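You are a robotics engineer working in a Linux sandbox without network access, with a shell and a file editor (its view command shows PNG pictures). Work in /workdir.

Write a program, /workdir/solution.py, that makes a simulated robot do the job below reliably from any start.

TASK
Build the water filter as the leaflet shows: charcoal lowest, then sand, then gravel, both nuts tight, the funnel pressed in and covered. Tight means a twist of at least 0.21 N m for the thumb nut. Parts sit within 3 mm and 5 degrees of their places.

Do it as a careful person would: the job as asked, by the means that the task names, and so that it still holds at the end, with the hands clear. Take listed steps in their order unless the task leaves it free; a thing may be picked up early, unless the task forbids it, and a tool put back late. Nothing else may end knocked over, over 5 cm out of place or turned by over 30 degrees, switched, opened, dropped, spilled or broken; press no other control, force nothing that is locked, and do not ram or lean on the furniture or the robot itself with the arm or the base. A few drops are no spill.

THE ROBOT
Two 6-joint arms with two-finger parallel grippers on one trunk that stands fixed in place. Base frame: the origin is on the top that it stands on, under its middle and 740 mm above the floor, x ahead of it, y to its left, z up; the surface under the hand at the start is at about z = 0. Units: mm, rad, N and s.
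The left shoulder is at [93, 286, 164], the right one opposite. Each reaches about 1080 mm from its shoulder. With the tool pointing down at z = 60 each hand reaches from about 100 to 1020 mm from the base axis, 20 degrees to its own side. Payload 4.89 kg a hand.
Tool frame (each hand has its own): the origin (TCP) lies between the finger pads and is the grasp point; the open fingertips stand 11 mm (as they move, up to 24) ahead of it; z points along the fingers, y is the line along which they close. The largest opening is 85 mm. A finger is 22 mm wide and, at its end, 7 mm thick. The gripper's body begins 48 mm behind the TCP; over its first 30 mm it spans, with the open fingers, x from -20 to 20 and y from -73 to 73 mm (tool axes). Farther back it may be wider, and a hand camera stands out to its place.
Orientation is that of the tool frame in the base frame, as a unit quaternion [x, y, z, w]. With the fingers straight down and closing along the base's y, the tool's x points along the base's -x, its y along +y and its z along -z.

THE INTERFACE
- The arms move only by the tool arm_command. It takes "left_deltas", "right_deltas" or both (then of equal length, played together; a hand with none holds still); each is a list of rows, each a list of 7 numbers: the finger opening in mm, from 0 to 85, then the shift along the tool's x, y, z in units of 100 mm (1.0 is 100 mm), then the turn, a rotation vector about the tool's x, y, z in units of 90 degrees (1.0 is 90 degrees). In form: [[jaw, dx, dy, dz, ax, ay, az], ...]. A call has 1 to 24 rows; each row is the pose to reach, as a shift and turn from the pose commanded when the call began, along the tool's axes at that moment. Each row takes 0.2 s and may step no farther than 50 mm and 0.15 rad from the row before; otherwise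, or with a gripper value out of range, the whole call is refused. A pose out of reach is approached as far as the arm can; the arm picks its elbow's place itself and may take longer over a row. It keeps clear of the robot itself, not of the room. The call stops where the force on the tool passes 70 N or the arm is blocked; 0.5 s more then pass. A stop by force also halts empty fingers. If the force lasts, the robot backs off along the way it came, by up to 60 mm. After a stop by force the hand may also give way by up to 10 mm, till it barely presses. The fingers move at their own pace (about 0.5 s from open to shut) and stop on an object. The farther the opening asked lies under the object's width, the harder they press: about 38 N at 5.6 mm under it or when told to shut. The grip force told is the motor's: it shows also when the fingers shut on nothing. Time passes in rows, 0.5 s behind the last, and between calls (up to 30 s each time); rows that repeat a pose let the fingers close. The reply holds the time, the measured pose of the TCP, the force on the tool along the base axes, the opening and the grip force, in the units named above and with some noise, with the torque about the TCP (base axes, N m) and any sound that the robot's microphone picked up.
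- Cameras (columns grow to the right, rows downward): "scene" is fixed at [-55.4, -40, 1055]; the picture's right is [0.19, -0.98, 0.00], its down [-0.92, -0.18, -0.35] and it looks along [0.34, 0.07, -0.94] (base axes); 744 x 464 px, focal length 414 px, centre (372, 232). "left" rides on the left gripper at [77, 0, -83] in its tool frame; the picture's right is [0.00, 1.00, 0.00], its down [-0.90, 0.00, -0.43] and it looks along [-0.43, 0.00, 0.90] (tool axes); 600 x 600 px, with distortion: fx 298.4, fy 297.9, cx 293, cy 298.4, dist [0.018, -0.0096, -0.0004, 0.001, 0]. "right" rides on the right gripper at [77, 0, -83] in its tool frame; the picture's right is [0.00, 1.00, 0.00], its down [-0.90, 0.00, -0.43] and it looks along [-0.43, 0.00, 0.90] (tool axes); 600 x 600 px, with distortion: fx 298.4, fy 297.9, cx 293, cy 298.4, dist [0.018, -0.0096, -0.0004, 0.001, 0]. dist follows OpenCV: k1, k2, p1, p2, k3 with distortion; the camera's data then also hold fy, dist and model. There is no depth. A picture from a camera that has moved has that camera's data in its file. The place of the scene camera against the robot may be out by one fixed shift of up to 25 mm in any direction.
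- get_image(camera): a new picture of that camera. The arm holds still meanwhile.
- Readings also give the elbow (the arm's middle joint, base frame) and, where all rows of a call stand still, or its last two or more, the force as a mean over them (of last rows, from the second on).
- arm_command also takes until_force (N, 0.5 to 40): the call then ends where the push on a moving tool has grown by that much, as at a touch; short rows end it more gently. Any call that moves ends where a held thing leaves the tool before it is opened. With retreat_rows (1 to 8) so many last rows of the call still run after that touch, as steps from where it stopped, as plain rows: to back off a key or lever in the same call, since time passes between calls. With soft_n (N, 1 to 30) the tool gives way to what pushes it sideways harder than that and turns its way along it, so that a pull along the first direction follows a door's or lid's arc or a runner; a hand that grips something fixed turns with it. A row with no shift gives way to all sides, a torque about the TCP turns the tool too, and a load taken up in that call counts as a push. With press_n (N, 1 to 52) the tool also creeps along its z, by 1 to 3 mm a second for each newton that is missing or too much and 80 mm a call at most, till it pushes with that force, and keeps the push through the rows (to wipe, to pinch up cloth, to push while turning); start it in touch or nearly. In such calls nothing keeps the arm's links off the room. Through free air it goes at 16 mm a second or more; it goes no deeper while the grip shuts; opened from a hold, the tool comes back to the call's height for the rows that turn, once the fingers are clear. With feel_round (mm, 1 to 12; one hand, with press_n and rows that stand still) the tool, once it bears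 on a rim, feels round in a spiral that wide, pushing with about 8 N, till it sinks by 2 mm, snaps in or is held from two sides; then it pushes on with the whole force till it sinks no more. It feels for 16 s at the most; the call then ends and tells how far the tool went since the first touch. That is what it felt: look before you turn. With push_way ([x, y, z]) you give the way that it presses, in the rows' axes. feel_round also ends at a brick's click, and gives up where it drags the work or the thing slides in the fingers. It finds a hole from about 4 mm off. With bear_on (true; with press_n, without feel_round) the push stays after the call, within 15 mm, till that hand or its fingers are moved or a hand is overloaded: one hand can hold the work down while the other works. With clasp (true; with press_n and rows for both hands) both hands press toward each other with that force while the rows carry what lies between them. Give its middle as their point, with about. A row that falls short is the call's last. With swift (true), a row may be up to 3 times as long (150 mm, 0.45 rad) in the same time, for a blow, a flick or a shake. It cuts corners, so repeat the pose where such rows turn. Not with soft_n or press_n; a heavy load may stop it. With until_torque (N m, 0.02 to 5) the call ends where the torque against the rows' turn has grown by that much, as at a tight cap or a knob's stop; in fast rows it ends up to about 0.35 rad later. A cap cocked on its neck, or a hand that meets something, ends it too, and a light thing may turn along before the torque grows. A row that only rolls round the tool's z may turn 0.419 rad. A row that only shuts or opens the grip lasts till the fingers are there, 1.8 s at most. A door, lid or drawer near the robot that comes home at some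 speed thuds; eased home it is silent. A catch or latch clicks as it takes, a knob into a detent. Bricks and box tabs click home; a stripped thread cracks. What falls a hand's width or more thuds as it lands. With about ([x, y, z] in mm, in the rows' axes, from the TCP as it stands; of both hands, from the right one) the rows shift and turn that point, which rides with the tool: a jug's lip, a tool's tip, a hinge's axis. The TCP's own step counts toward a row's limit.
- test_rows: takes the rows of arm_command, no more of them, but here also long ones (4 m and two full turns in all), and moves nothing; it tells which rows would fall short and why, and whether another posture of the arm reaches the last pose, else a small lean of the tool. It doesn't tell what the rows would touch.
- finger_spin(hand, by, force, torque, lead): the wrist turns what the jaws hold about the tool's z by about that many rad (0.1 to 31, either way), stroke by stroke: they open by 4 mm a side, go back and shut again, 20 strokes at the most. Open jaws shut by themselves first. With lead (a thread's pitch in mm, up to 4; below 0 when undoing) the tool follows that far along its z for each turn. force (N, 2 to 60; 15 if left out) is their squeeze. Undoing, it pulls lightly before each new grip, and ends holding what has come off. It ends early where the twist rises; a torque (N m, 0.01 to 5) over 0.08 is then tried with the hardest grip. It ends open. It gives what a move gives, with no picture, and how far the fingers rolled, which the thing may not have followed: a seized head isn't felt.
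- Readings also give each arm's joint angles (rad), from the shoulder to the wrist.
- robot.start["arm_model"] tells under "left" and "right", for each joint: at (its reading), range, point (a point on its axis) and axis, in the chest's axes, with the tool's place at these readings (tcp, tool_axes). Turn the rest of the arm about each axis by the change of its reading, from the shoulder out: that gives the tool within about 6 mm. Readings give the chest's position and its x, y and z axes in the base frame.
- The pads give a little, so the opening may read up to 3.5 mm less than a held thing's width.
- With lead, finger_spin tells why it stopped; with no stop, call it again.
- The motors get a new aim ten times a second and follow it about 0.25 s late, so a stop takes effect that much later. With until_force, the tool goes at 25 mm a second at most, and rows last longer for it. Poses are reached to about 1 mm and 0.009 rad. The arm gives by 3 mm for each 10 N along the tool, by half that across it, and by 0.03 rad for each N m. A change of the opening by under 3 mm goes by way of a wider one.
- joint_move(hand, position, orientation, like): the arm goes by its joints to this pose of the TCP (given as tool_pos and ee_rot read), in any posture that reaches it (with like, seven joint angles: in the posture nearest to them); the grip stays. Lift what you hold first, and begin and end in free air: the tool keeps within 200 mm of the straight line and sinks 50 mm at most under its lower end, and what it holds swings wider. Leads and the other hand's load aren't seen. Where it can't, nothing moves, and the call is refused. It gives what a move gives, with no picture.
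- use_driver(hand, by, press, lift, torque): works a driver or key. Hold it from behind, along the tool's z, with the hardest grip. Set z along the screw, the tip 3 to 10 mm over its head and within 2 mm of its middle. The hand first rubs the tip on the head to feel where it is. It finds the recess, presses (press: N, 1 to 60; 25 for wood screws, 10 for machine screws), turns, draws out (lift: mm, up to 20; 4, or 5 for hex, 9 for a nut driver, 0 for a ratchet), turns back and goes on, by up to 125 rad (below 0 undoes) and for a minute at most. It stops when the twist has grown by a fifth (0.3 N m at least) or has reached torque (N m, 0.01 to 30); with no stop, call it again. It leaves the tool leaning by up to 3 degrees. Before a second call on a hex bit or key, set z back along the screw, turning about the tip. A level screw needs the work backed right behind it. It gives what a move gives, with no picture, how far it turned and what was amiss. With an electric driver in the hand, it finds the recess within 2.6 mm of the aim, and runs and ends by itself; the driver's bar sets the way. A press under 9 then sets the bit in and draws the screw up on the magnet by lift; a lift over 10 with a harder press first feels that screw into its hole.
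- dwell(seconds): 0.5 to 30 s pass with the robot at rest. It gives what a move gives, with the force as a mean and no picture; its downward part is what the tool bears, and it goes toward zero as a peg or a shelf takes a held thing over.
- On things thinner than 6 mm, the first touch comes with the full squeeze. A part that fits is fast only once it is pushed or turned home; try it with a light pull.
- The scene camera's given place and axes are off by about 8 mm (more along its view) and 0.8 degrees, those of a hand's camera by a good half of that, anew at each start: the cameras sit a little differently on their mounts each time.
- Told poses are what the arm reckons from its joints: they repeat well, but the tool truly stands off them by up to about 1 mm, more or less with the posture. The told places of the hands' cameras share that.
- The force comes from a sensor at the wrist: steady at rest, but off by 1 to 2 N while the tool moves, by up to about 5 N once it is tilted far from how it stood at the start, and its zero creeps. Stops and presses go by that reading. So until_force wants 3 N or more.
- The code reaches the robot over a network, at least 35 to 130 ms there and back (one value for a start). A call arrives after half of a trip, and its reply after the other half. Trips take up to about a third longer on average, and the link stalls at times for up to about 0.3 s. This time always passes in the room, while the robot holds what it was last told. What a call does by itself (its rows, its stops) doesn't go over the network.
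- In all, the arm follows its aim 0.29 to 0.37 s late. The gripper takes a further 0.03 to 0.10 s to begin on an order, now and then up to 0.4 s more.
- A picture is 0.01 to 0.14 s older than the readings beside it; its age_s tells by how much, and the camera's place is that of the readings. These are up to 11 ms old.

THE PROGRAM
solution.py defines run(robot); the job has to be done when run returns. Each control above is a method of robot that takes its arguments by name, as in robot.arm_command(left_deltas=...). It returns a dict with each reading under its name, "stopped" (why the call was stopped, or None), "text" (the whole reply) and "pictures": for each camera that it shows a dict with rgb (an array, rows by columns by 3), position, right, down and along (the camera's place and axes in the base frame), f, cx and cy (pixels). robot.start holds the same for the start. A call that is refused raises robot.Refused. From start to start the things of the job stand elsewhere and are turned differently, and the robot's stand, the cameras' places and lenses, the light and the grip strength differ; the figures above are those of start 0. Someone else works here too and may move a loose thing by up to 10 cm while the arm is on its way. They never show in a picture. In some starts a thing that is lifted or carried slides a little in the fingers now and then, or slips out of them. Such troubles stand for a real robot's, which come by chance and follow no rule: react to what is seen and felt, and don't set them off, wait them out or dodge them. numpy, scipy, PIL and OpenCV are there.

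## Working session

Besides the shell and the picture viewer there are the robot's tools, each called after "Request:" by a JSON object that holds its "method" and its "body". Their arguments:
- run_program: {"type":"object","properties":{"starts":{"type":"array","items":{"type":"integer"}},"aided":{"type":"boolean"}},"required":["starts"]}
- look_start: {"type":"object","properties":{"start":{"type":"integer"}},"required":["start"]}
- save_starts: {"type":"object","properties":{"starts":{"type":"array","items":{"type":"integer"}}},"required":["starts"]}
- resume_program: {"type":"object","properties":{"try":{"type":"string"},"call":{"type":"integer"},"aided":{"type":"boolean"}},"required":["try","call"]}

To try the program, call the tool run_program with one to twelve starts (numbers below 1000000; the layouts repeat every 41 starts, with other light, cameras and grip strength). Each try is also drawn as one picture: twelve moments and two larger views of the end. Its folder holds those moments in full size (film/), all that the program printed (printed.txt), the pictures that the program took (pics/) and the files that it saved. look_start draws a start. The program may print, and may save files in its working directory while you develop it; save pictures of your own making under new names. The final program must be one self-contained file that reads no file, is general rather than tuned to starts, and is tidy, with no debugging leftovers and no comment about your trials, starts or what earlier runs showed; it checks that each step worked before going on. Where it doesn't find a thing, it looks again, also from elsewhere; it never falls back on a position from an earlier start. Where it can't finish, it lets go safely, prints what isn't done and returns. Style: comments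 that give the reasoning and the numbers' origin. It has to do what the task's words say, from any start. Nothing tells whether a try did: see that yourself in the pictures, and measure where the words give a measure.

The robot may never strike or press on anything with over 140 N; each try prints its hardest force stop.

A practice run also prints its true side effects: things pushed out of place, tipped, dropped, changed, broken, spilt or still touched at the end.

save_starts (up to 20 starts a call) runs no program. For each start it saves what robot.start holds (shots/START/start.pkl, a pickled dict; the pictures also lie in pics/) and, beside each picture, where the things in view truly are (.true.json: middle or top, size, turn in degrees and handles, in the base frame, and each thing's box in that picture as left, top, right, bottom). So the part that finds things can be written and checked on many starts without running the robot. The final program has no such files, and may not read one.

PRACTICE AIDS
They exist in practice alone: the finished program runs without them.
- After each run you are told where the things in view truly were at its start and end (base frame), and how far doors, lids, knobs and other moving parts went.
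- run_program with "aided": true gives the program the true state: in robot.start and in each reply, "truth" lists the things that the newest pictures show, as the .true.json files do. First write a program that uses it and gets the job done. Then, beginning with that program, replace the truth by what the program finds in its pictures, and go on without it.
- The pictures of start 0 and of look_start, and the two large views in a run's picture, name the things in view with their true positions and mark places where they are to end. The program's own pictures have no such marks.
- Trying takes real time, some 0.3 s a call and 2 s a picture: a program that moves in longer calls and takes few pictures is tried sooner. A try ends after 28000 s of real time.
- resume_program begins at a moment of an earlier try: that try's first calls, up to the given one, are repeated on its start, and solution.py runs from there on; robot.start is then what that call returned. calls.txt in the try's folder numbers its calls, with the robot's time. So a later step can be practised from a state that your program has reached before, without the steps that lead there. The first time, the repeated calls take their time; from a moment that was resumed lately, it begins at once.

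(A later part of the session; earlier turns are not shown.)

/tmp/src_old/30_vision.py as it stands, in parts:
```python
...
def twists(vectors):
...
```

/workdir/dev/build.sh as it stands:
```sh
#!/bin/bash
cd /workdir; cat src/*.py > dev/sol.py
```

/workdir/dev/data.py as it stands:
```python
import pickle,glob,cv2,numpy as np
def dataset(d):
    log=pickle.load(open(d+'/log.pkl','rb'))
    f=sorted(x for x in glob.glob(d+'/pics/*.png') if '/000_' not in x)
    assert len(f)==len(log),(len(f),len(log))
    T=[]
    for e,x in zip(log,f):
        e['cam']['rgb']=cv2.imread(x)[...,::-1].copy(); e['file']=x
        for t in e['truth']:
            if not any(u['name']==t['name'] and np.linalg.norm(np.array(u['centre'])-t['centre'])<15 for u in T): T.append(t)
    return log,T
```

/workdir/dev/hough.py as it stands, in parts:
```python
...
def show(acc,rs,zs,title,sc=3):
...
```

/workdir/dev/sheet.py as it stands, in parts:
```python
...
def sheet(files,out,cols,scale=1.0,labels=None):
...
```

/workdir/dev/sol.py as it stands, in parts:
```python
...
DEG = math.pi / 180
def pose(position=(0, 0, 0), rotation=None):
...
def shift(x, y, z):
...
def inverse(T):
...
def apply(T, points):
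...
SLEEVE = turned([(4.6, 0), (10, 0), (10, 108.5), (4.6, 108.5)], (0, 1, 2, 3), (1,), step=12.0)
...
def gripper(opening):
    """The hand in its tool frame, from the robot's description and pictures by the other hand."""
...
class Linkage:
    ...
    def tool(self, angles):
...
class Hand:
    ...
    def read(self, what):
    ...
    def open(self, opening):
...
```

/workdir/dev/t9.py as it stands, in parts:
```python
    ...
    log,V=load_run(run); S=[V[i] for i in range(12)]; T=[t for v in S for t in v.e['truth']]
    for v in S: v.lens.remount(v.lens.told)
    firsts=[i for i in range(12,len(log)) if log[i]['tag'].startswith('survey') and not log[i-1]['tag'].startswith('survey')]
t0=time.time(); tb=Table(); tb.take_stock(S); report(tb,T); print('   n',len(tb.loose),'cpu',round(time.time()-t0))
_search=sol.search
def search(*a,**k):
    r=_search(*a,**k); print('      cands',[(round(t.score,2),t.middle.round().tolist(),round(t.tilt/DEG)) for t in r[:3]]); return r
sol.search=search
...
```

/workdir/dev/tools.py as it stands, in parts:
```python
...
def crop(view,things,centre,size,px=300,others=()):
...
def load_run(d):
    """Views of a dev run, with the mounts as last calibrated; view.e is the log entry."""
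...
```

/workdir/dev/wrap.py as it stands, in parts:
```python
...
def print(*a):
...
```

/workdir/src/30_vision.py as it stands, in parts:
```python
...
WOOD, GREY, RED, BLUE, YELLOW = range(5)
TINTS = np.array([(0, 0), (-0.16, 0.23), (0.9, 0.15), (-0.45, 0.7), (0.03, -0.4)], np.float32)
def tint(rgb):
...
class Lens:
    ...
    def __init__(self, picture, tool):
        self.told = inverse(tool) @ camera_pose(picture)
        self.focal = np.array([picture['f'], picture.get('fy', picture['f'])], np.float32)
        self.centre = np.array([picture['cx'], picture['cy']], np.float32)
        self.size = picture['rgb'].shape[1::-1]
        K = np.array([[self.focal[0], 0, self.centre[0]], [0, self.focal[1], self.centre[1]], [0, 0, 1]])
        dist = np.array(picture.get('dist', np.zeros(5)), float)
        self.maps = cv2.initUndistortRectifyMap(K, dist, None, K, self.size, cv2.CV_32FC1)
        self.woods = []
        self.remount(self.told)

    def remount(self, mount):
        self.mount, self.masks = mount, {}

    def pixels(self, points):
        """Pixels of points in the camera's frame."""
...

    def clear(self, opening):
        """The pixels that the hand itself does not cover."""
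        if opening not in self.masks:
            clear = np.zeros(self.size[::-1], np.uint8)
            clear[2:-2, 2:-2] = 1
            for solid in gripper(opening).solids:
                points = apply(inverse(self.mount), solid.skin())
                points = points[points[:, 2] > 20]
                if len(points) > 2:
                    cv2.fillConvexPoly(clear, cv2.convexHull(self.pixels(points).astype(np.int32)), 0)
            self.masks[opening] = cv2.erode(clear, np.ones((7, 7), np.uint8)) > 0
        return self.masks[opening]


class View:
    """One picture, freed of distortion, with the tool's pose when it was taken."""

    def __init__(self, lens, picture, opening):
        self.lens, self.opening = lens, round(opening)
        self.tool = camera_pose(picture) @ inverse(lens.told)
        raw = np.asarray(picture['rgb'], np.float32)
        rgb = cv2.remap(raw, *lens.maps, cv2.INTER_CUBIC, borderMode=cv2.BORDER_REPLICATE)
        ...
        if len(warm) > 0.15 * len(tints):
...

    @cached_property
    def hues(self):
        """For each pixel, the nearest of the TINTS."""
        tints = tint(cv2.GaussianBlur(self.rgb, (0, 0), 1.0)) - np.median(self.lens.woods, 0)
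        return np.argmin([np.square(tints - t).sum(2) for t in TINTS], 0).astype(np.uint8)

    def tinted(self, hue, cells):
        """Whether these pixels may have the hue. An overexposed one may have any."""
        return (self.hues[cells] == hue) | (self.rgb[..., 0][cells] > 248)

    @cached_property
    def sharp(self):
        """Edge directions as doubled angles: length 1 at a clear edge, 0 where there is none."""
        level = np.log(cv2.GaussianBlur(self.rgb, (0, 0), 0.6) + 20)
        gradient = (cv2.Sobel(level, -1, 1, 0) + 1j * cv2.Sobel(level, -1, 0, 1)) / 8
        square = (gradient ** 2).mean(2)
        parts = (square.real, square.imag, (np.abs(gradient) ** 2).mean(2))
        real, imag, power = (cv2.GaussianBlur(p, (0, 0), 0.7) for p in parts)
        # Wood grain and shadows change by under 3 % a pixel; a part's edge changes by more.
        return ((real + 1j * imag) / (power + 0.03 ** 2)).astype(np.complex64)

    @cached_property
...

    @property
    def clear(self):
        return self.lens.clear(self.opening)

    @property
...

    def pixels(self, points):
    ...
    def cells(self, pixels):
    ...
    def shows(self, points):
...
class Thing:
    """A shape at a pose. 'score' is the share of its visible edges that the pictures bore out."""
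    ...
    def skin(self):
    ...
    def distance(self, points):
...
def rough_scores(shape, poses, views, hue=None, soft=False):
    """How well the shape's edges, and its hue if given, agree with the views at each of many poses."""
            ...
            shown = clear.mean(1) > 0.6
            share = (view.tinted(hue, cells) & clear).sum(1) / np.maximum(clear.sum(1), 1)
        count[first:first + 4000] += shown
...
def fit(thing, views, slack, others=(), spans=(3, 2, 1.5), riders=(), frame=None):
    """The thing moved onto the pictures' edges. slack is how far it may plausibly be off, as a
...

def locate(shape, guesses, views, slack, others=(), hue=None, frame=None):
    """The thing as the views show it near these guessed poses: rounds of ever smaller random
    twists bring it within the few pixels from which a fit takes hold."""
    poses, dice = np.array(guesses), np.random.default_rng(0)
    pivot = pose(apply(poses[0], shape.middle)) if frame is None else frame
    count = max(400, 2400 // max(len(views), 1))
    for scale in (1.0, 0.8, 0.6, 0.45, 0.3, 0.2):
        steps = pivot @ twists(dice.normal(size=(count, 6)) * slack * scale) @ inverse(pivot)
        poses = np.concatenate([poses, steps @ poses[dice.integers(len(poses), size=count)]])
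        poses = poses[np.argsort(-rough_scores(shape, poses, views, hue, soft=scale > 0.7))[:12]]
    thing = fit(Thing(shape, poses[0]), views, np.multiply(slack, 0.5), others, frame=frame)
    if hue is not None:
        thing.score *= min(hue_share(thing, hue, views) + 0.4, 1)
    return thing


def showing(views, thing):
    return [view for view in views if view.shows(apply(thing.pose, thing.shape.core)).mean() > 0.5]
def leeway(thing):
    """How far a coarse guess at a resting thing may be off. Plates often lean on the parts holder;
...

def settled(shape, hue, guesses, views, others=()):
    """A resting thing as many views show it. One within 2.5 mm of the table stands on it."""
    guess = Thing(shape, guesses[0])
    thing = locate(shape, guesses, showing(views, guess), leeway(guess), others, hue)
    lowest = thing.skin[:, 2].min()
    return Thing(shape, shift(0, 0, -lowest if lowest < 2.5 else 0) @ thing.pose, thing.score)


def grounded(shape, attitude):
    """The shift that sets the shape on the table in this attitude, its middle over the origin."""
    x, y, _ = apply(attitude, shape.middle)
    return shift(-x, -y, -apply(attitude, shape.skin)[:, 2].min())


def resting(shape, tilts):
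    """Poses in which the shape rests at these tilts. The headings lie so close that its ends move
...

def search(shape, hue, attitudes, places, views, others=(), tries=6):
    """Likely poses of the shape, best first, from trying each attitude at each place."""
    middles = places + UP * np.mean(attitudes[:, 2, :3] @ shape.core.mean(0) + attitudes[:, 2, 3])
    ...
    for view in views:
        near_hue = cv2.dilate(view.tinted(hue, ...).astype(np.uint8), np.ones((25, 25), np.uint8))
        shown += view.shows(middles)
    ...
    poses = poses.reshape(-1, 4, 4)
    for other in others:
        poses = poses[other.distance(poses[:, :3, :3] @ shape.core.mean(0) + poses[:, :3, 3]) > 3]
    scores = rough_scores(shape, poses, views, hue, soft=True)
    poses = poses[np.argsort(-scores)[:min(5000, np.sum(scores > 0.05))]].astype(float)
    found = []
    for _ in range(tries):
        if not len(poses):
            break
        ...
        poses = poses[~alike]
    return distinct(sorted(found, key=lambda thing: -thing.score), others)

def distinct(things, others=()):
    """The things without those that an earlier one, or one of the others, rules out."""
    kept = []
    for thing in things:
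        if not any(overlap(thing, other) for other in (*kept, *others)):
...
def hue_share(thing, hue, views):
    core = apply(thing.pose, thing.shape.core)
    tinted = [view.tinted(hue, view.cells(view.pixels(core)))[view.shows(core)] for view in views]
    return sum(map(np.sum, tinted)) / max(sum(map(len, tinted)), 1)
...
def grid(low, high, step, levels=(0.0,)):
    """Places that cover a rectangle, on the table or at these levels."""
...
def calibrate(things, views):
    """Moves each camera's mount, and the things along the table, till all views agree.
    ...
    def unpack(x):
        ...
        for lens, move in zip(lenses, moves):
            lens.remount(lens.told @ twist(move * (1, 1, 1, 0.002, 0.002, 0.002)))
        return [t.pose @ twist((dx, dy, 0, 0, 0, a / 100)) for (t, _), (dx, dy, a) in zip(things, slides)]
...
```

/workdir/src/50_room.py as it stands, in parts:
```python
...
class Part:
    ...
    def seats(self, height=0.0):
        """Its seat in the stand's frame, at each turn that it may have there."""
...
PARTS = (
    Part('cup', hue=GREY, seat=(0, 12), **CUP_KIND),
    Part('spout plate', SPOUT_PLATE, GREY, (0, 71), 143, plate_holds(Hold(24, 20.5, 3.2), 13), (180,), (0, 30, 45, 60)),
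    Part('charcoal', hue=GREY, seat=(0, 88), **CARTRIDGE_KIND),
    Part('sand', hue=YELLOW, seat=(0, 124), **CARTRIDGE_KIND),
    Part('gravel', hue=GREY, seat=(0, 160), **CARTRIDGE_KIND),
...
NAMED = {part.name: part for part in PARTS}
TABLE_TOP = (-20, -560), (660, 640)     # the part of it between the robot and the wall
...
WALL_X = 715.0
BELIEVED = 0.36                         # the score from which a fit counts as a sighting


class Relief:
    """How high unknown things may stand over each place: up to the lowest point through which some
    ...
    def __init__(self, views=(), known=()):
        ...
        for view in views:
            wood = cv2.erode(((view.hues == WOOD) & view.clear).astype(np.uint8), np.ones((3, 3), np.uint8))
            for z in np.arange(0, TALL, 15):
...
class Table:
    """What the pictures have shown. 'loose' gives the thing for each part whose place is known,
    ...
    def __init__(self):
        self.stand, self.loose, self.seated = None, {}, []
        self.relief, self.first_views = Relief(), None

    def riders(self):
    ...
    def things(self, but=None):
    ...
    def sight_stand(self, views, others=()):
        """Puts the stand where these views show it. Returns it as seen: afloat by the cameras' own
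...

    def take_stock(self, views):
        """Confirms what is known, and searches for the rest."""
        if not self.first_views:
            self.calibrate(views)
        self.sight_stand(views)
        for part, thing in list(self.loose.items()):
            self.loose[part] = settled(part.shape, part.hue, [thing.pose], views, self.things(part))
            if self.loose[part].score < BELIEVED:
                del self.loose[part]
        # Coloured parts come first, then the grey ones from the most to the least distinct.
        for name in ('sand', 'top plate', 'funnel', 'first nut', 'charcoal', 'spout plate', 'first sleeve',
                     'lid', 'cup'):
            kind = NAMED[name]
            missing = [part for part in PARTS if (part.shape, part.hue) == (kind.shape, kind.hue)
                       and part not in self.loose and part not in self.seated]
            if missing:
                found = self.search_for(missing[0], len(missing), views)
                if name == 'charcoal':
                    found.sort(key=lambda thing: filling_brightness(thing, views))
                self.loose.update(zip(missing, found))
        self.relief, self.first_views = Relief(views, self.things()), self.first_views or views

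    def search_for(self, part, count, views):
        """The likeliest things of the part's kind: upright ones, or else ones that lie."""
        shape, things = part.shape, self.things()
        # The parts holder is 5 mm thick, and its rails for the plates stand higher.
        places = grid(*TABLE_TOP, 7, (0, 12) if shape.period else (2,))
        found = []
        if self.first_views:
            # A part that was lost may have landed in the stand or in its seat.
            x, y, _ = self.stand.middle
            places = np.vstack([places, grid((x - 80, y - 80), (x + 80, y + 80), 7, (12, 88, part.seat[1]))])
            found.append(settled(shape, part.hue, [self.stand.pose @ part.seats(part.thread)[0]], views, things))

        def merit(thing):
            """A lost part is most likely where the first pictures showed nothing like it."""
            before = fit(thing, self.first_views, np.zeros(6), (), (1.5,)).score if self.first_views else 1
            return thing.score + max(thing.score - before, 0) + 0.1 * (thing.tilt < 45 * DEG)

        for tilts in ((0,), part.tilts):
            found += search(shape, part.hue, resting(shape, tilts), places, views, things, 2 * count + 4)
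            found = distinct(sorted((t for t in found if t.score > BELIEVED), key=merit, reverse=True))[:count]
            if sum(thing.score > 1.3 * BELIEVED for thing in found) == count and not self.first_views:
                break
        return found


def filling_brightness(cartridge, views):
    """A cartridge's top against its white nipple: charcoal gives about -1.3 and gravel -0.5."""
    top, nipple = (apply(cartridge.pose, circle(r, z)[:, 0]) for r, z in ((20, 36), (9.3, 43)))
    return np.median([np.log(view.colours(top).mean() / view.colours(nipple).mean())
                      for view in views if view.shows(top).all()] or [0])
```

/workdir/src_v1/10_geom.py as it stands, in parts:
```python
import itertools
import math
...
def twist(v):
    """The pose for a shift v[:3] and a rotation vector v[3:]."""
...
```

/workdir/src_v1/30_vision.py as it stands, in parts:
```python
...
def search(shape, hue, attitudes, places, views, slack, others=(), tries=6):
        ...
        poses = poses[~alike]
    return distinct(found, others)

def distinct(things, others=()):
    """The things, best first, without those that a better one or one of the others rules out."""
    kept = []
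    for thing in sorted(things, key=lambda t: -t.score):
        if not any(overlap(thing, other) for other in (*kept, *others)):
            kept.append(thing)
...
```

View /workdir/view/show.png

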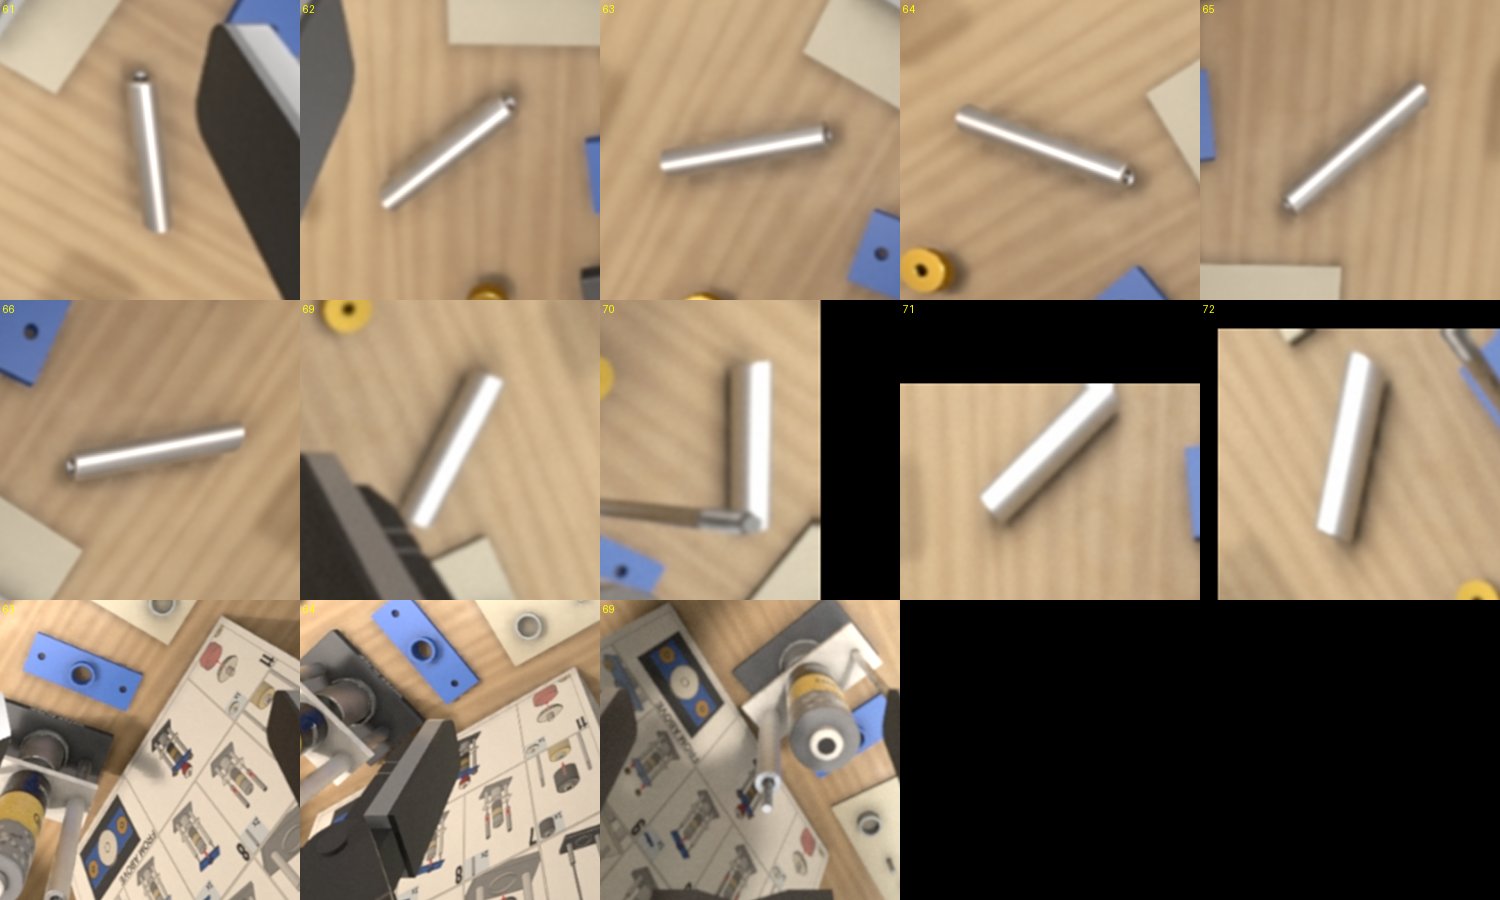

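```bash
cd /workdir/dev && cat > v.py <<'E'
from tools import *
np.set_printoptions(precision=2,suppress=True)
log,V=load_run('013_start0'); S=[V[i] for i in range(61,73)]; F=[V[i] for i in range(12)]
A=resting(SLEEVE,(90,)); P=np.array([shift(187,66,0)@a for a in A])
r=rough_scores(SLEEVE,P,S,GREY,True); k=r.argmax(); print('rough',r.max(),'before',rough_scores(SLEEVE,P[k:k+1],F,GREY,True))
t=settled(SLEEVE,GREY,[P[k]],S); print(t.score,t.middle,t.tilt/DEG,hue_share(t,GREY,S),[round(fit(t,[v],np.zeros(6),(),(1.5,)).score,2) for v in S])
for g in ((474,146),(481,-129),(520,-489)):
    P=np.array([shift(*g,2)@a for a in A]); r=rough_scores(SLEEVE,P,S,GREY,True); k=r.argmax();  print(g,r.max(),rough_scores(SLEEVE,P[k:k+1],F,GREY,True))
ims=[crop(v,[t],t.middle,160,300) for v in S if v.shows(t.middle)][:10]
sheet(ims,'/workdir/view/show.png',5,1.0)
E
python3 v.py
```

```text
rough 0.25009509963726745 before [0.]
0.32248812683690586 [183.49  68.54  12.08] 92.25032715244474 0.8666666666666667 [0.21, 0.23, 0.2, 0.19, 0.18, 0.23, 0.14, 0.18, 0.08, 0.08, 0.16, 0.2]
(474, 146) 0.34580953795500474 [0.31]
(481, -129) 0.4248553020987594 [0.42]
(520, -489) 0.27939012921045697 [0.28]
```

View /workdir/view/show.png

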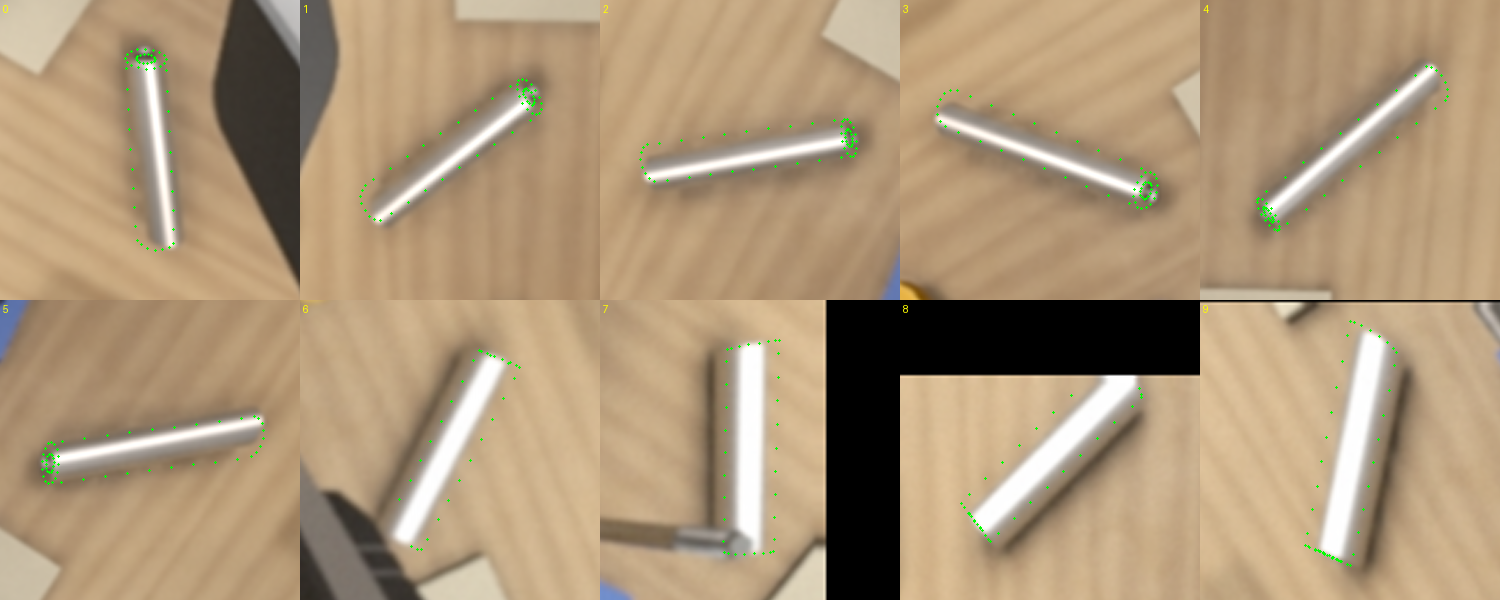

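```bash
cd /workdir && python3 - <<'E'
p='src/30_vision.py'; s=open(p).read()
s=s.replace('''def search(shape, hue, attitudes, places, views, others=(), tries=6):
    """Likely poses of the shape, best first, from trying each attitude at each place."""''','''def search(shape, hue, attitudes, places, views, others=(), tries=6, earlier=()):
    """Likely poses of the shape, best first, from trying each attitude at each place. What the
    earlier views showed already counts for less."""''')
s=s.replace('''    scores = rough_scores(shape, poses, views, hue, soft=True)
    poses = poses[np.argsort(-scores)[:min(5000, np.sum(scores > 0.05))]].astype(float)
''','''    scores = rough_scores(shape, poses, views, hue, soft=True)
    poses, scores = poses[scores > 0.05], scores[scores > 0.05]
    scores -= 0.7 * rough_scores(shape, poses, earlier, hue, soft=True)
    poses = poses[np.argsort(-scores)[:5000]].astype(float)
''')
open(p,'w').write(s)

p='src/50_room.py'; s=open(p).read()
s=s.replace('''        self.relief, self.first_views = Relief(), None
''','''        self.relief, self.first_views, self.phantoms = Relief(), (), []
''')
s=s.replace('''            self.loose[part] = settled(part.shape, part.hue, [thing.pose], views, self.things(part))
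            if self.loose[part].score < BELIEVED:
''','''            self.loose[part] = settled(part.shape, part.hue, [thing.pose], views, self.things(part))
            if self.loose[part].score < max(0.7 * thing.score, FAINT):
''')
s=s.replace('''BELIEVED = 0.36                         # the score from which a fit counts as a sighting
''','''BELIEVED = 0.36                         # the score from which a fit counts as a sighting ...
FAINT = 0.2                             # ... or this, where bare table (under 0.1) is the only other choice
''')
a=s.index('        def merit(thing)'); b=s.index('def filling_brightness')
s=s[:a]+'''        for tilts in ((0,), part.tilts):
            found += search(shape, part.hue, resting(shape, tilts), places, views, things, 2 * count + 4,
                            self.first_views)
            if sum(thing.score > 1.3 * BELIEVED for thing in found) >= count and not self.first_views:
                break
        merits = {}
        for thing in distinct(sorted(found, key=lambda t: -t.score - 0.05 * (t.tilt < 45 * DEG)), self.phantoms):
            # A lost part is most likely where the first pictures showed nothing like it.
            before = fit(thing, self.first_views, (1, 1, 1, 0, 0, 0)).score
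            if thing.score > BELIEVED or self.first_views and thing.score - before > FAINT:
                merits[thing] = thing.score - 0.7 * before + 0.1 * (thing.tilt < 45 * DEG)
        return sorted(merits, key=merits.get, reverse=True)[:count]


'''+s[b:]
s=s.replace('''(12, 88, part.seat[1]))])
            found.append(settled(shape, part.hue, [self.stand.pose @ part.seats(part.thread)[0]], views, things))

''','''(12, 88, part.seat[1]))])
            found.append(settled(shape, part.hue, [self.stand.pose @ part.seats(part.thread)[0]], views, things))
''')
s=s.replace("""    'seated' lists the parts that are built in.\"\"\"""","""    'seated' lists the parts that are built in, 'phantoms' what only looked like a part.\"\"\"""")
open(p,'w').write(s)
E
dev/build.sh; cd dev; export OMP_NUM_THREADS=1; (python3 t9.py 013_start0 > /tmp/a.txt 2>&1 &  python3 t9.py 013_start22 > /tmp/b.txt 2>&1; wait); cat /tmp/a.txt /tmp/b.txt
```

```text
013_start0 sand 0.68 z-0.6; top plate 0.79 z-0.7; funnel 0.64 z+0.8; nut 0.68 z-0.5; nut 0.55 z-0.5; charcoal 0.75 z-0.6; gravel 0.58 z-0.6; spout plate 0.77 z-0.2; sleeve 0.64 z-0.0; sleeve 0.60 z+0.3; lid 0.68 z-0.5; cup 0.50 z+0.0
   n 12 cpu 54
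      cands [(0.68, [124.0, 43.0, 21.0], 0), (np.float64(0.06), [354.0, -458.0, 21.0], 0)]
      cands [(0.59, [124.0, 43.0, 21.0], 180)]
  resurvey 30 ['sand'] cpu 9 n 12
013_start0 sand 0.68 z-0.6
      cands [(0.26, [394.0, -62.0, 141.0], 0), (0.25, [-12.0, 38.0, 54.0], 0), (np.float64(0.14), [225.0, 96.0, 54.0], 0)]
      cands []
  resurvey 61 ['second sleeve'] cpu 24 n 11
013_start0 
013_start22 sand 0.70 z-0.6; top plate 0.77 z-3.3; funnel 0.71 z+0.0; nut 0.68 z-0.5; nut 0.68 z-0.5; charcoal 0.74 z-0.6; gravel 0.63 z-0.6; spout plate 0.73 z+0.5; sleeve 0.63 z-1.6; sleeve 0.58 z-1.5; lid 0.75 z-0.5; cup 0.71 z+0.0
   n 12 cpu 49
      cands [(0.84, [469.0, 319.0, 12.0], 2)]
      cands [(0.82, [470.0, 319.0, 12.0], 178), (0.19, [599.0, 610.0, 23.0], 166)]
  resurvey 21 ['spout plate'] cpu 40 n 12
013_start22 spout plate 0.84 z+0.1
      cands [(0.86, [468.0, 317.0, 12.0], 1)]
      cands [(0.83, [468.0, 317.0, 12.0], 179), (0.36, [507.0, 338.0, 43.0], 149)]
  resurvey 34 ['spout plate'] cpu 38 n 12
013_start22 spout plate 0.86 z+0.0
```

```bash
cd /workdir && python3 - <<'E'
p='src/30_vision.py'; s=open(p).read()
a=s.index('def locate'); b=s.index('def showing')
s=s[:a]+'''def locate(shape, guesses, views, slack, others=(), hue=None, frame=None):
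    """The thing as the views show it near these guessed poses: rounds of ever smaller random
    twists bring it within the few pixels from which a fit takes hold."""
    poses, dice = np.array(guesses), np.random.default_rng(0)
    pivot = pose(apply(poses[0], shape.middle)) if frame is None else frame
    count = max(400, 2400 // max(len(views), 1))
    for scale in (1.0, 0.8, 0.6, 0.45, 0.3, 0.2):
        steps = pivot @ twists(dice.normal(size=(count, 6)) * slack * scale) @ inverse(pivot)
        poses = np.concatenate([poses, steps @ poses[dice.integers(len(poses), size=count)]])
        poses = poses[np.argsort(-rough_scores(shape, poses, views, hue, soft=scale > 0.7))[:12]]
    return fit(Thing(shape, poses[0]), views, np.multiply(slack, 0.5), others, frame=frame)


'''+s[b:]
a=s.index('def settled'); b=s.index('def grounded')
s=s[:a]+'''def settled(shape, hue, guesses, views, others=()):
    """A resting thing as many views show it. One within 2.5 mm of the table stands on it."""
    guess = Thing(shape, guesses[0])
    views = showing(views, guess)
    thing = locate(shape, guesses, views, leeway(guess), others, hue)
    lowest = thing.skin[:, 2].min()
    if lowest < 2.5:
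        score = fit(Thing(shape, shift(0, 0, max(-2 - lowest, 0)) @ thing.pose), views, (1, 1, 0, 0, 0, 0), others,
                    (1.5,)).score if lowest < -2 else thing.score
        thing = Thing(shape, shift(0, 0, -lowest) @ thing.pose, score)
    thing.score *= min(hue_share(thing, hue, views) + 0.4, 1)
    return thing


'''+s[b:]
s=s.replace('''    if lowest < 2.5:
        score = fit(Thing(shape, shift(0, 0, max(-2 - lowest, 0)) @ thing.pose), views, (1, 1, 0, 0, 0, 0), others,
                    (1.5,)).score if lowest < -2 else thing.score
        thing = Thing(shape, shift(0, 0, -lowest) @ thing.pose, score)
''','''    if lowest < 2.5:
        thing = fit(Thing(shape, shift(0, 0, -lowest) @ thing.pose), views, (2, 2, 0, 0, 0, 0), others, (2, 1.5))
''')
s=s.replace('''    for other in others:
        poses = poses[other.distance(poses[:, :3, :3] @ shape.core.mean(0) + poses[:, :3, 3]) > 3]
    scores = rough_scores(shape, poses, views, hue, soft=True)
    poses, scores = poses[scores > 0.05], scores[scores > 0.05]
    scores -= 0.7 * rough_scores(shape, poses, earlier, hue, soft=True)
    poses = poses[np.argsort(-scores)[:5000]].astype(float)
''','''    scores = rough_scores(shape, poses, views, hue, soft=True)
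    poses, scores = poses[scores > 0.05], scores[scores > 0.05]
    scores -= 0.7 * rough_scores(shape, poses, earlier, hue, soft=True)
    poses = poses[np.argsort(-scores)[:8000]].astype(float)
    for other in others:
        poses = poses[other.distance(shape.core @ poses[:, :3, :3].transpose(0, 2, 1) + poses[:, None, :3, 3]).min(1) > 0]
''')
open(p,'w').write(s)
E
dev/build.sh; cd dev; export OMP_NUM_THREADS=1; (python3 t9.py 013_start0 > /tmp/a.txt 2>&1 &  python3 t9.py 013_start2 > /tmp/b.txt 2>&1; wait); cat /tmp/a.txt /tmp/b.txt
```

```text
013_start0 sand 0.68 z-0.6; top plate 0.79 z-0.7; funnel 0.63 z+0.8; nut 0.68 z-0.5; nut 0.54 z-0.5; charcoal 0.75 z-0.6; gravel 0.57 z-0.6; spout plate 0.77 z-0.2; sleeve 0.64 z-0.0; sleeve 0.60 z+0.3; lid 0.68 z-0.5; cup 0.50 z+0.0
   n 12 cpu 52
      cands [(0.67, [124.0, 43.0, 21.0], 0), (np.float64(0.08), [356.0, -457.0, 21.0], 0)]
      cands [(0.31, [124.0, 44.0, 21.0], 180)]
  resurvey 30 ['sand'] cpu 10 n 12
013_start0 sand 0.67 z-0.6
      cands [(0.21, [-11.0, 38.0, 54.0], 0), (0.13, [297.0, -97.0, 141.0], 0), (np.float64(0.12), [226.0, 95.0, 54.0], 0)]
      cands [(0.37, [654.0, 102.0, 21.0], 94), (0.23, [184.0, 69.0, 12.0], 88), (np.float64(0.03), [270.0, -138.0, 12.0], 87)]
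  resurvey 61 ['second sleeve'] cpu 25 n 12
013_start0 sleeve 0.37 ![653.8 102.3  21.1] err[ 239.8  163.3 -120.9] tilt 94/0
013_start2 sand 0.62 z-0.6; top plate 0.84 z-0.6; funnel 0.79 z-0.5; nut 0.68 z-0.5; nut 0.63 z-0.5; charcoal 0.75 z-0.6; gravel 0.63 z-0.6; spout plate 0.81 z-0.1; sleeve 0.61 z+0.8; sleeve 0.59 z+0.6; lid 0.75 z-0.5; cup 0.70 z+0.0
   n 12 cpu 47
      cands [(0.2, [286.0, 15.0, 72.0], 0), (np.float64(0.1), [284.0, 34.0, 148.0], 0)]
      cands [(0.36, [294.0, -46.0, 94.0], 96), (0.18, [419.0, 285.0, 13.0], 86), (np.float64(0.06), [401.0, 333.0, 24.0], 105)]
  resurvey 41 ['second sleeve'] cpu 23 n 12
013_start2 sleeve 0.36 ![294.3 -46.3  94.1] err[ -30.7 -121.3  -47.9] tilt 96/0
```

```bash
cd /workdir && python3 - <<'E'
p='src/30_vision.py'; s=open(p).read()
a=s.index('    def clear(self, opening):'); b=s.index('class View')
s=s[:a]+'''    def beside(self, things, camera):
        """The pixels that none of the things covers, for the camera at this pose."""
        clear = np.zeros(self.size[::-1], np.uint8)
        clear[2:-2, 2:-2] = 1
        for thing in things:
            for solid in thing.shape.solids:
                points = apply(inverse(camera) @ thing.pose, solid.skin())
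                points = points[points[:, 2] > 20]
                if len(points) > 2:
                    cv2.fillConvexPoly(clear, cv2.convexHull(self.pixels(points).astype(np.int32)), 0)
        return cv2.erode(clear, np.ones((7, 7), np.uint8)) > 0


'''+s[b:]
s=s.replace('''        self.woods = []
        self.remount(self.told)

    def remount(self, mount):
        self.mount, self.masks = mount, {}
''','''        self.mount, self.woods = self.told, []
''')
s=s.replace("lens.remount(lens.told @ twist(move * (1, 1, 1, 0.002, 0.002, 0.002)))","lens.mount = lens.told @ twist(move * (1, 1, 1, 0.002, 0.002, 0.002))")
a=s.index('    @cached_property\n    def hues'); b=s.index('    @cached_property\n    def sharp')
s=s[:a]+'''    @cached_property
    def hues(self):
        """For each of the TINTS, the pixels that are nearest to it. An overexposed pixel may be of
        any part's hue."""
        tints = tint(cv2.GaussianBlur(self.rgb, (0, 0), 1.0)) - np.median(self.lens.woods, 0)
        nearest = np.argmin([np.square(tints - t).sum(2) for t in TINTS], 0)
        return np.array([(nearest == hue) | (self.rgb[..., 0] > 248) & (hue != WOOD) for hue in range(len(TINTS))])

    def since(self, earlier, known):
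        """This view with hues only where it differs from an earlier one from the same place, and
        with the known things masked. The arm comes back to a place to within 2 pixels."""
        now, before = (np.log(view.rgb + 20) for view in (self, earlier))
        now = now - np.median(now - before)
        near = np.ones((5, 5), np.uint8)
        changed = (np.maximum(now - cv2.dilate(before, near), cv2.erode(before, near) - now) > 0.06).any(2)
        news = copy.copy(self)
        news.hues = self.hues & (cv2.dilate(changed.astype(np.uint8), near) > 0)
        news.clear = self.clear & self.lens.beside(known, self.camera)
        return news

'''+s[b:]
s=s.replace('''    @property
    def clear(self):
        return self.lens.clear(self.opening)
''','''    @cached_property
    def clear(self):
        """The pixels that the hand itself does not cover."""
        return self.lens.beside([Thing(gripper(self.opening), self.tool)], self.camera)
''')
s=s.replace("view.tinted(hue, cells)","view.hues[hue][cells]").replace("view.tinted(hue, ...)","view.hues[hue]").replace("view.tinted(hue, view.cells(view.pixels(core)))","view.hues[hue][view.cells(view.pixels(core))]")
s=s.replace('''def search(shape, hue, attitudes, places, views, others=(), tries=6, earlier=()):
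    """Likely poses of the shape, best first, from trying each attitude at each place. What the
    earlier views showed already counts for less."""''','''def search(shape, hue, attitudes, places, views, others=(), tries=6):
    """Likely poses of the shape, best first, from trying each attitude at each place."""''')
a=s.index("    poses, scores = poses[scores > 0.05]"); b=s.index("    found = []\n    for _ in range(tries)")
s=s[:a]+'''    poses = poses[np.argsort(-scores)[:min(8000, np.sum(scores > 0.05))]].astype(float)
    for other in others:
        cores = shape.core @ poses[:, :3, :3].transpose(0, 2, 1) + poses[:, None, :3, 3]
        poses = poses[other.distance(cores).min(1) > 0]
'''+s[b:]
s=s.replace("return distinct(sorted(found, key=lambda thing: -thing.score), others)","return distinct(found, others)")
s=s.replace('''    """The things without those that an earlier one, or one of the others, rules out."""
    kept = []
    for thing in things:''','''    """The things, best first, without those that a better one or one of the others rules out.
    Where two fit about as well, the upright one is the likelier."""
    kept = []
    for thing in sorted(things, key=lambda t: -t.score - 0.06 * (t.tilt < 45 * DEG)):''')
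open(p,'w').write(s)
p='src/10_geom.py'; s=open(p).read()
s=s.replace("import itertools","import copy\nimport itertools")
open(p,'w').write(s)

p='src/50_room.py'; s=open(p).read()
s=s.replace("((view.hues == WOOD) & view.clear)","(view.hues[WOOD] & view.clear)")
a=s.index('    def take_stock'); b=s.index('def filling_brightness')
s=s[:a]+'''    def take_stock(self, views):
        """Confirms what is known, and searches for the rest."""
        if not self.first_views:
            self.calibrate(views)
            self.first_views = views
        self.sight_stand(views)
        for part, thing in list(self.loose.items()):
            self.loose[part] = settled(part.shape, part.hue, [thing.pose], views, self.things(part))
            if self.loose[part].score < 0.7 * thing.score:
                del self.loose[part]
        # Coloured parts come first, then the grey ones from the most to the least distinct.
        for name in ('sand', 'top plate', 'funnel', 'first nut', 'charcoal', 'spout plate', 'first sleeve',
                     'lid', 'cup'):
            kind = NAMED[name]
            missing = [part for part in PARTS if (part.shape, part.hue) == (kind.shape, kind.hue)
                       and part not in self.loose and part not in self.seated]
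            if missing:
                found = self.search_for(missing[0], len(missing), views)
                if name == 'charcoal':
                    found.sort(key=lambda thing: filling_brightness(thing, views))
                self.loose.update(zip(missing, found))
        self.relief = Relief(views, self.things())

    def search_for(self, part, count, views):
        """The likeliest things of the part's kind."""
        shape, things = part.shape, self.things() + self.phantoms

        def hunt(tilts, places, where, least):
            found = search(shape, part.hue, resting(shape, tilts), places, where, things, 2 * count + 3)
            return [thing for thing in found if thing.score > least]

        # The parts holder is 5 mm thick, and its rails for the plates stand higher.
        table = grid(*TABLE_TOP, 7, (0, 12) if shape.period else (2,))
        found = []
        if views is not self.first_views:
            # A part that fell or was moved lies where the pictures have changed, which leaves so
            # little else to mistake for it that a faint fit will do; or it fell into the stand.
            firsts = {(view.lens, view.station): view for view in self.first_views}
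            news = [view.since(firsts.get((view.lens, view.station), view), self.things()) for view in views]
            found = [thing for tilt in (0, *part.tilts) for thing in hunt([tilt], table, news, FAINT)]
            seat = settled(shape, part.hue, [self.stand.pose @ part.seats(part.thread)[0]], views, things)
            found += [seat] * (seat.score > 1.3 * BELIEVED)
            if not found:
                x, y, _ = self.stand.middle
                decks = grid((x - 80, y - 80), (x + 80, y + 80), 7, (12, 88, part.seat[1]))
                found = hunt((0, *part.tilts), decks, views, 1.3 * BELIEVED)
        if len(distinct(found)) < count:
            found += hunt([0], table, views, BELIEVED)
        if sum(thing.score > 1.3 * BELIEVED for thing in found) < count and views is self.first_views:
            found += hunt(part.tilts, table, views, 1.3 * BELIEVED)
        return distinct(found)[:count]


'''+s[b:]
s=s.replace('''            firsts = {(view.lens, view.station): view for view in self.first_views}
            news = [view.since(firsts.get((view.lens, view.station), view), self.things()) for view in views]
''','''            news = [view.since(first, self.things()) for view in views for first in self.first_views
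                    if view.lens is first.lens and np.allclose(view.tool, first.tool, 0, 3)
                    and np.allclose(view.tool[:3, :3], first.tool[:3, :3], 0, 0.05)]
''')
s=s.replace("FAINT = 0.2                             # ... or this, where bare table (under 0.1) is the only other choice","FAINT = 0.15                            # ... or this, where bare table (under 0.1) is the only other choice")
open(p,'w').write(s)
E
sed -i 's/L\[h\].remount(\(.*\))$/L[h].mount=\1/' dev/tools.py; sed -i 's/v.lens.remount(v.lens.told)/v.lens.mount=v.lens.told/' dev/t9.py; grep -n "mount" dev/tools.py
dev/build.sh; cd dev; export OMP_NUM_THREADS=1; (python3 t9.py 013_start0 > /tmp/a.txt 2>&1 &  python3 t9.py 013_start22 > /tmp/b.txt 2>&1; wait); cat /tmp/a.txt /tmp/b.txt
```

```text
33:    """Views of a dev run, with the mounts as last calibrated; view.e is the log entry."""
42:                L[h]=Lens(cam,camera_pose(cam)@inverse(e['told'])); L[h].mount=[x for x in log if x['hand']==h][-1]['mount']
013_start0 sand 0.67 z-0.6; top plate 0.80 z-0.7; funnel 0.64 z+0.7; nut 0.68 z-0.5; nut 0.56 z-0.5; charcoal 0.74 z-0.6; gravel 0.57 z-0.6; spout plate 0.77 z-0.2; sleeve 0.64 z-0.0; sleeve 0.60 z+0.2; lid 0.68 z-0.5; cup 0.51 z+0.0
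   n 12 cpu 50
      cands []
      cands [(np.float64(0.13), [138.0, 57.0, 29.0], 102)]
      cands [(np.float64(0.19), [126.0, 45.0, 21.0], 180)]
Traceback (most recent call last):
  File "/workdir/dev/t9.py", line 30, in <module>
    t0=time.time(); tb.take_stock(S); print('  resurvey',i,miss,'cpu',round(time.time()-t0),'n',len(tb.loose)+len(tb.seated)); report(tb,T,miss)
                    ~~~~~~~~~~~~~^^^
  File "/workdir/dev/sol.py", line 1119, in take_stock
    found = self.search_for(missing[0], len(missing), views)
  File "/workdir/dev/sol.py", line 1144, in search_for
    found += [seat] * (seat.score > 1.3 * BELIEVED)
             ~~~~~~~^~~~~~~~~~~~~~~~~~~~~~~~~~~~~~~
TypeError: can't multiply sequence by non-int of type 'numpy.bool'
013_start22 sand 0.67 z-0.6; top plate 0.78 z-3.0; funnel 0.71 z+0.0; nut 0.68 z-0.5; nut 0.67 z-0.5; charcoal 0.72 z-0.6; gravel 0.63 z-0.6; spout plate 0.71 z+0.3; sleeve 0.63 z-1.7; sleeve 0.59 z-1.5; lid 0.70 z-0.5; cup 0.70 z+0.0
   n 12 cpu 45
      cands [(0.83, [469.0, 319.0, 12.0], 2)]
      cands [(0.82, [470.0, 319.0, 12.0], 179), (np.float64(0.19), [190.0, 139.0, 12.0], 176), (0.18, [517.0, 342.0, 29.0], 160)]
  resurvey 21 ['spout plate'] cpu 14 n 12
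013_start22 spout plate 0.83 z+0.1
      cands [(0.85, [468.0, 317.0, 12.0], 2)]
      cands [(0.82, [469.0, 317.0, 12.0], 179)]
  resurvey 34 ['spout plate'] cpu 13 n 12
013_start22 spout plate 0.85 z+0.1
```

```bash
cd /workdir && python3 - <<'E'
p='src/50_room.py'; s=open(p).read()
a=s.index('    def search_for'); b=s.index('def filling_brightness')
s=s[:a]+'''    def search_for(self, part, count, views):
        """The likeliest things of the part's kind. Clutter can pass for a lying part more easily
        than for an upright one, so that takes a better fit."""
        shape, things, sure = part.shape, self.things() + self.phantoms, 1.3 * BELIEVED

        def hunt(tilts, places, where, least):
            found = search(shape, part.hue, resting(shape, tilts), places, where, things, 2 * count + 3)
            return [thing for thing in found if thing.score > least]

        # The parts holder is 5 mm thick, and its rails for the plates stand higher.
        table = grid(*TABLE_TOP, 7, (0, 12) if shape.period else (2,))
        found = hunt([0], table, views, BELIEVED)
        if part not in self.taken_from:
            if sum(thing.score > sure for thing in found) < count:
                found += hunt(part.tilts, table, views, sure)
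            return distinct(found)[:count]
        # A part that got away may be back in its place, or in its seat.
        for guess in (self.taken_from[part], self.stand.pose @ part.seats(part.thread)[0]):
            thing = settled(shape, part.hue, [guess], views, things)
            found += [thing] if thing.score > sure else []
        # Or it lies where the pictures have changed, which leaves so little to mistake for it that
        # a faint fit will do. Failing that, it fell into the stand.
        news = [view.since(first, self.things()) for view in views for first in self.first_views
                if view.lens is first.lens and np.allclose(view.tool, first.tool, 0, (0.05, 0.05, 0.05, 3))]
        found += [thing for tilt in (0, *part.tilts) for thing in hunt([tilt], table, news, FAINT)]
        if not any(thing.score > sure for thing in found):
            x, y, _ = self.stand.middle
            decks = grid((x - 80, y - 80), (x + 80, y + 80), 7, (12, 88, part.seat[1]))
            found += hunt((0, *part.tilts), decks, views, sure)
        return distinct(found, things)[:count]

    def take(self, part):
        self.taken_from[part] = self.loose.pop(part).pose


'''+s[b:]
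s=s.replace("                del self.loose[part]\n","                self.take(part)\n")
s=s.replace('''            self.loose[part] = settled(part.shape, part.hue, [thing.pose], views, self.things(part))
            if self.loose[part].score < 0.7 * thing.score:
                self.take(part)
''','''            seen = settled(part.shape, part.hue, [thing.pose], views, self.things(part))
            if seen.score > max(0.75 * thing.score, FAINT):
                self.loose[part] = seen
            else:
                self.take(part)
''')
s=s.replace("self.stand, self.loose, self.seated = None, {}, []","self.stand, self.loose, self.taken_from, self.seated = None, {}, {}, []")
open(p,'w').write(s)
p='dev/t9.py'; s=open(p).read()
s=s.replace("t0=time.time(); tb=Table(); tb.take_stock(S);","t0=time.time(); tb=Table(); tb.take_stock(S); FIRST=dict(tb.loose);")
s=s.replace("    t0=time.time(); tb.take_stock(S); print('  res","    tb.taken_from={NAMED[n]:FIRST[NAMED[n]].pose for n in miss}\n    t0=time.time(); tb.take_stock(S); print('  res")
s=s.replace("(round(t.score,2),","(round(float(t.score),2),")
open(p,'w').write(s)
E
dev/build.sh; cd dev; export OMP_NUM_THREADS=1; (python3 t9.py 013_start0 > /tmp/a.txt 2>&1 &  python3 t9.py 013_start2 > /tmp/b.txt 2>&1; wait); cat /tmp/a.txt /tmp/b.txt
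```

```text
013_start0 sand 0.67 z-0.6; top plate 0.80 z-0.7; funnel 0.64 z+0.7; nut 0.68 z-0.5; nut 0.56 z-0.5; charcoal 0.74 z-0.6; gravel 0.57 z-0.6; spout plate 0.77 z-0.2; sleeve 0.64 z-0.0; sleeve 0.60 z+0.2; lid 0.68 z-0.5; cup 0.51 z+0.0
   n 12 cpu 53
      cands [(0.67, [124.0, 43.0, 21.0], 0)]
      cands []
      cands [(0.13, [138.0, 57.0, 29.0], 102)]
      cands [(0.19, [126.0, 45.0, 21.0], 180)]
  resurvey 30 ['sand'] cpu 11 n 12
013_start0 sand 0.67 z-0.6
      cands [(0.2, [512.0, 191.0, 54.0], 0), (0.16, [222.0, -386.0, 54.0], 0), (0.15, [538.0, 183.0, 64.0], 0)]
      cands [(0.18, [-14.0, 37.0, 54.0], 0), (0.13, [226.0, 96.0, 54.0], 0), (0.12, [477.0, -199.0, 58.0], 0)]
      cands [(0.23, [418.0, 271.0, 16.0], 97), (0.22, [184.0, 69.0, 12.0], 92), (0.21, [471.0, -54.0, 16.0], 96)]
      cands [(0.25, [355.0, -15.0, 93.0], 84), (0.22, [344.0, -109.0, 101.0], 82)]
  resurvey 61 ['second sleeve'] cpu 16 n 12
013_start0 sleeve 0.18 ![-13.9  37.4  54.3] err[-200.9  -28.6   45.3] tilt 0/90
013_start2 sand 0.63 z-0.6; top plate 0.84 z-0.7; funnel 0.79 z-0.5; nut 0.68 z-0.5; nut 0.63 z-0.5; charcoal 0.75 z-0.6; gravel 0.62 z-0.6; spout plate 0.81 z-0.1; sleeve 0.62 z+0.6; sleeve 0.59 z+0.4; lid 0.76 z-0.5; cup 0.70 z+0.0
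   n 12 cpu 47
      cands [(0.56, [464.0, 314.0, 59.0], 0), (0.2, [573.0, 191.0, 60.0], 0), (0.15, [569.0, -195.0, 54.0], 0)]
      cands [(0.15, [-13.0, 38.0, 54.0], 0), (0.13, [316.0, -387.0, 54.0], 0), (0.09, [546.0, -466.0, 54.0], 0)]
      cands [(0.28, [-4.0, 2.0, 13.0], 93), (0.14, [480.0, 266.0, 13.0], 86), (0.12, [-22.0, -35.0, 17.0], 98)]
  resurvey 41 ['second sleeve'] cpu 10 n 12
013_start2 sleeve 0.56 z-0.0
```

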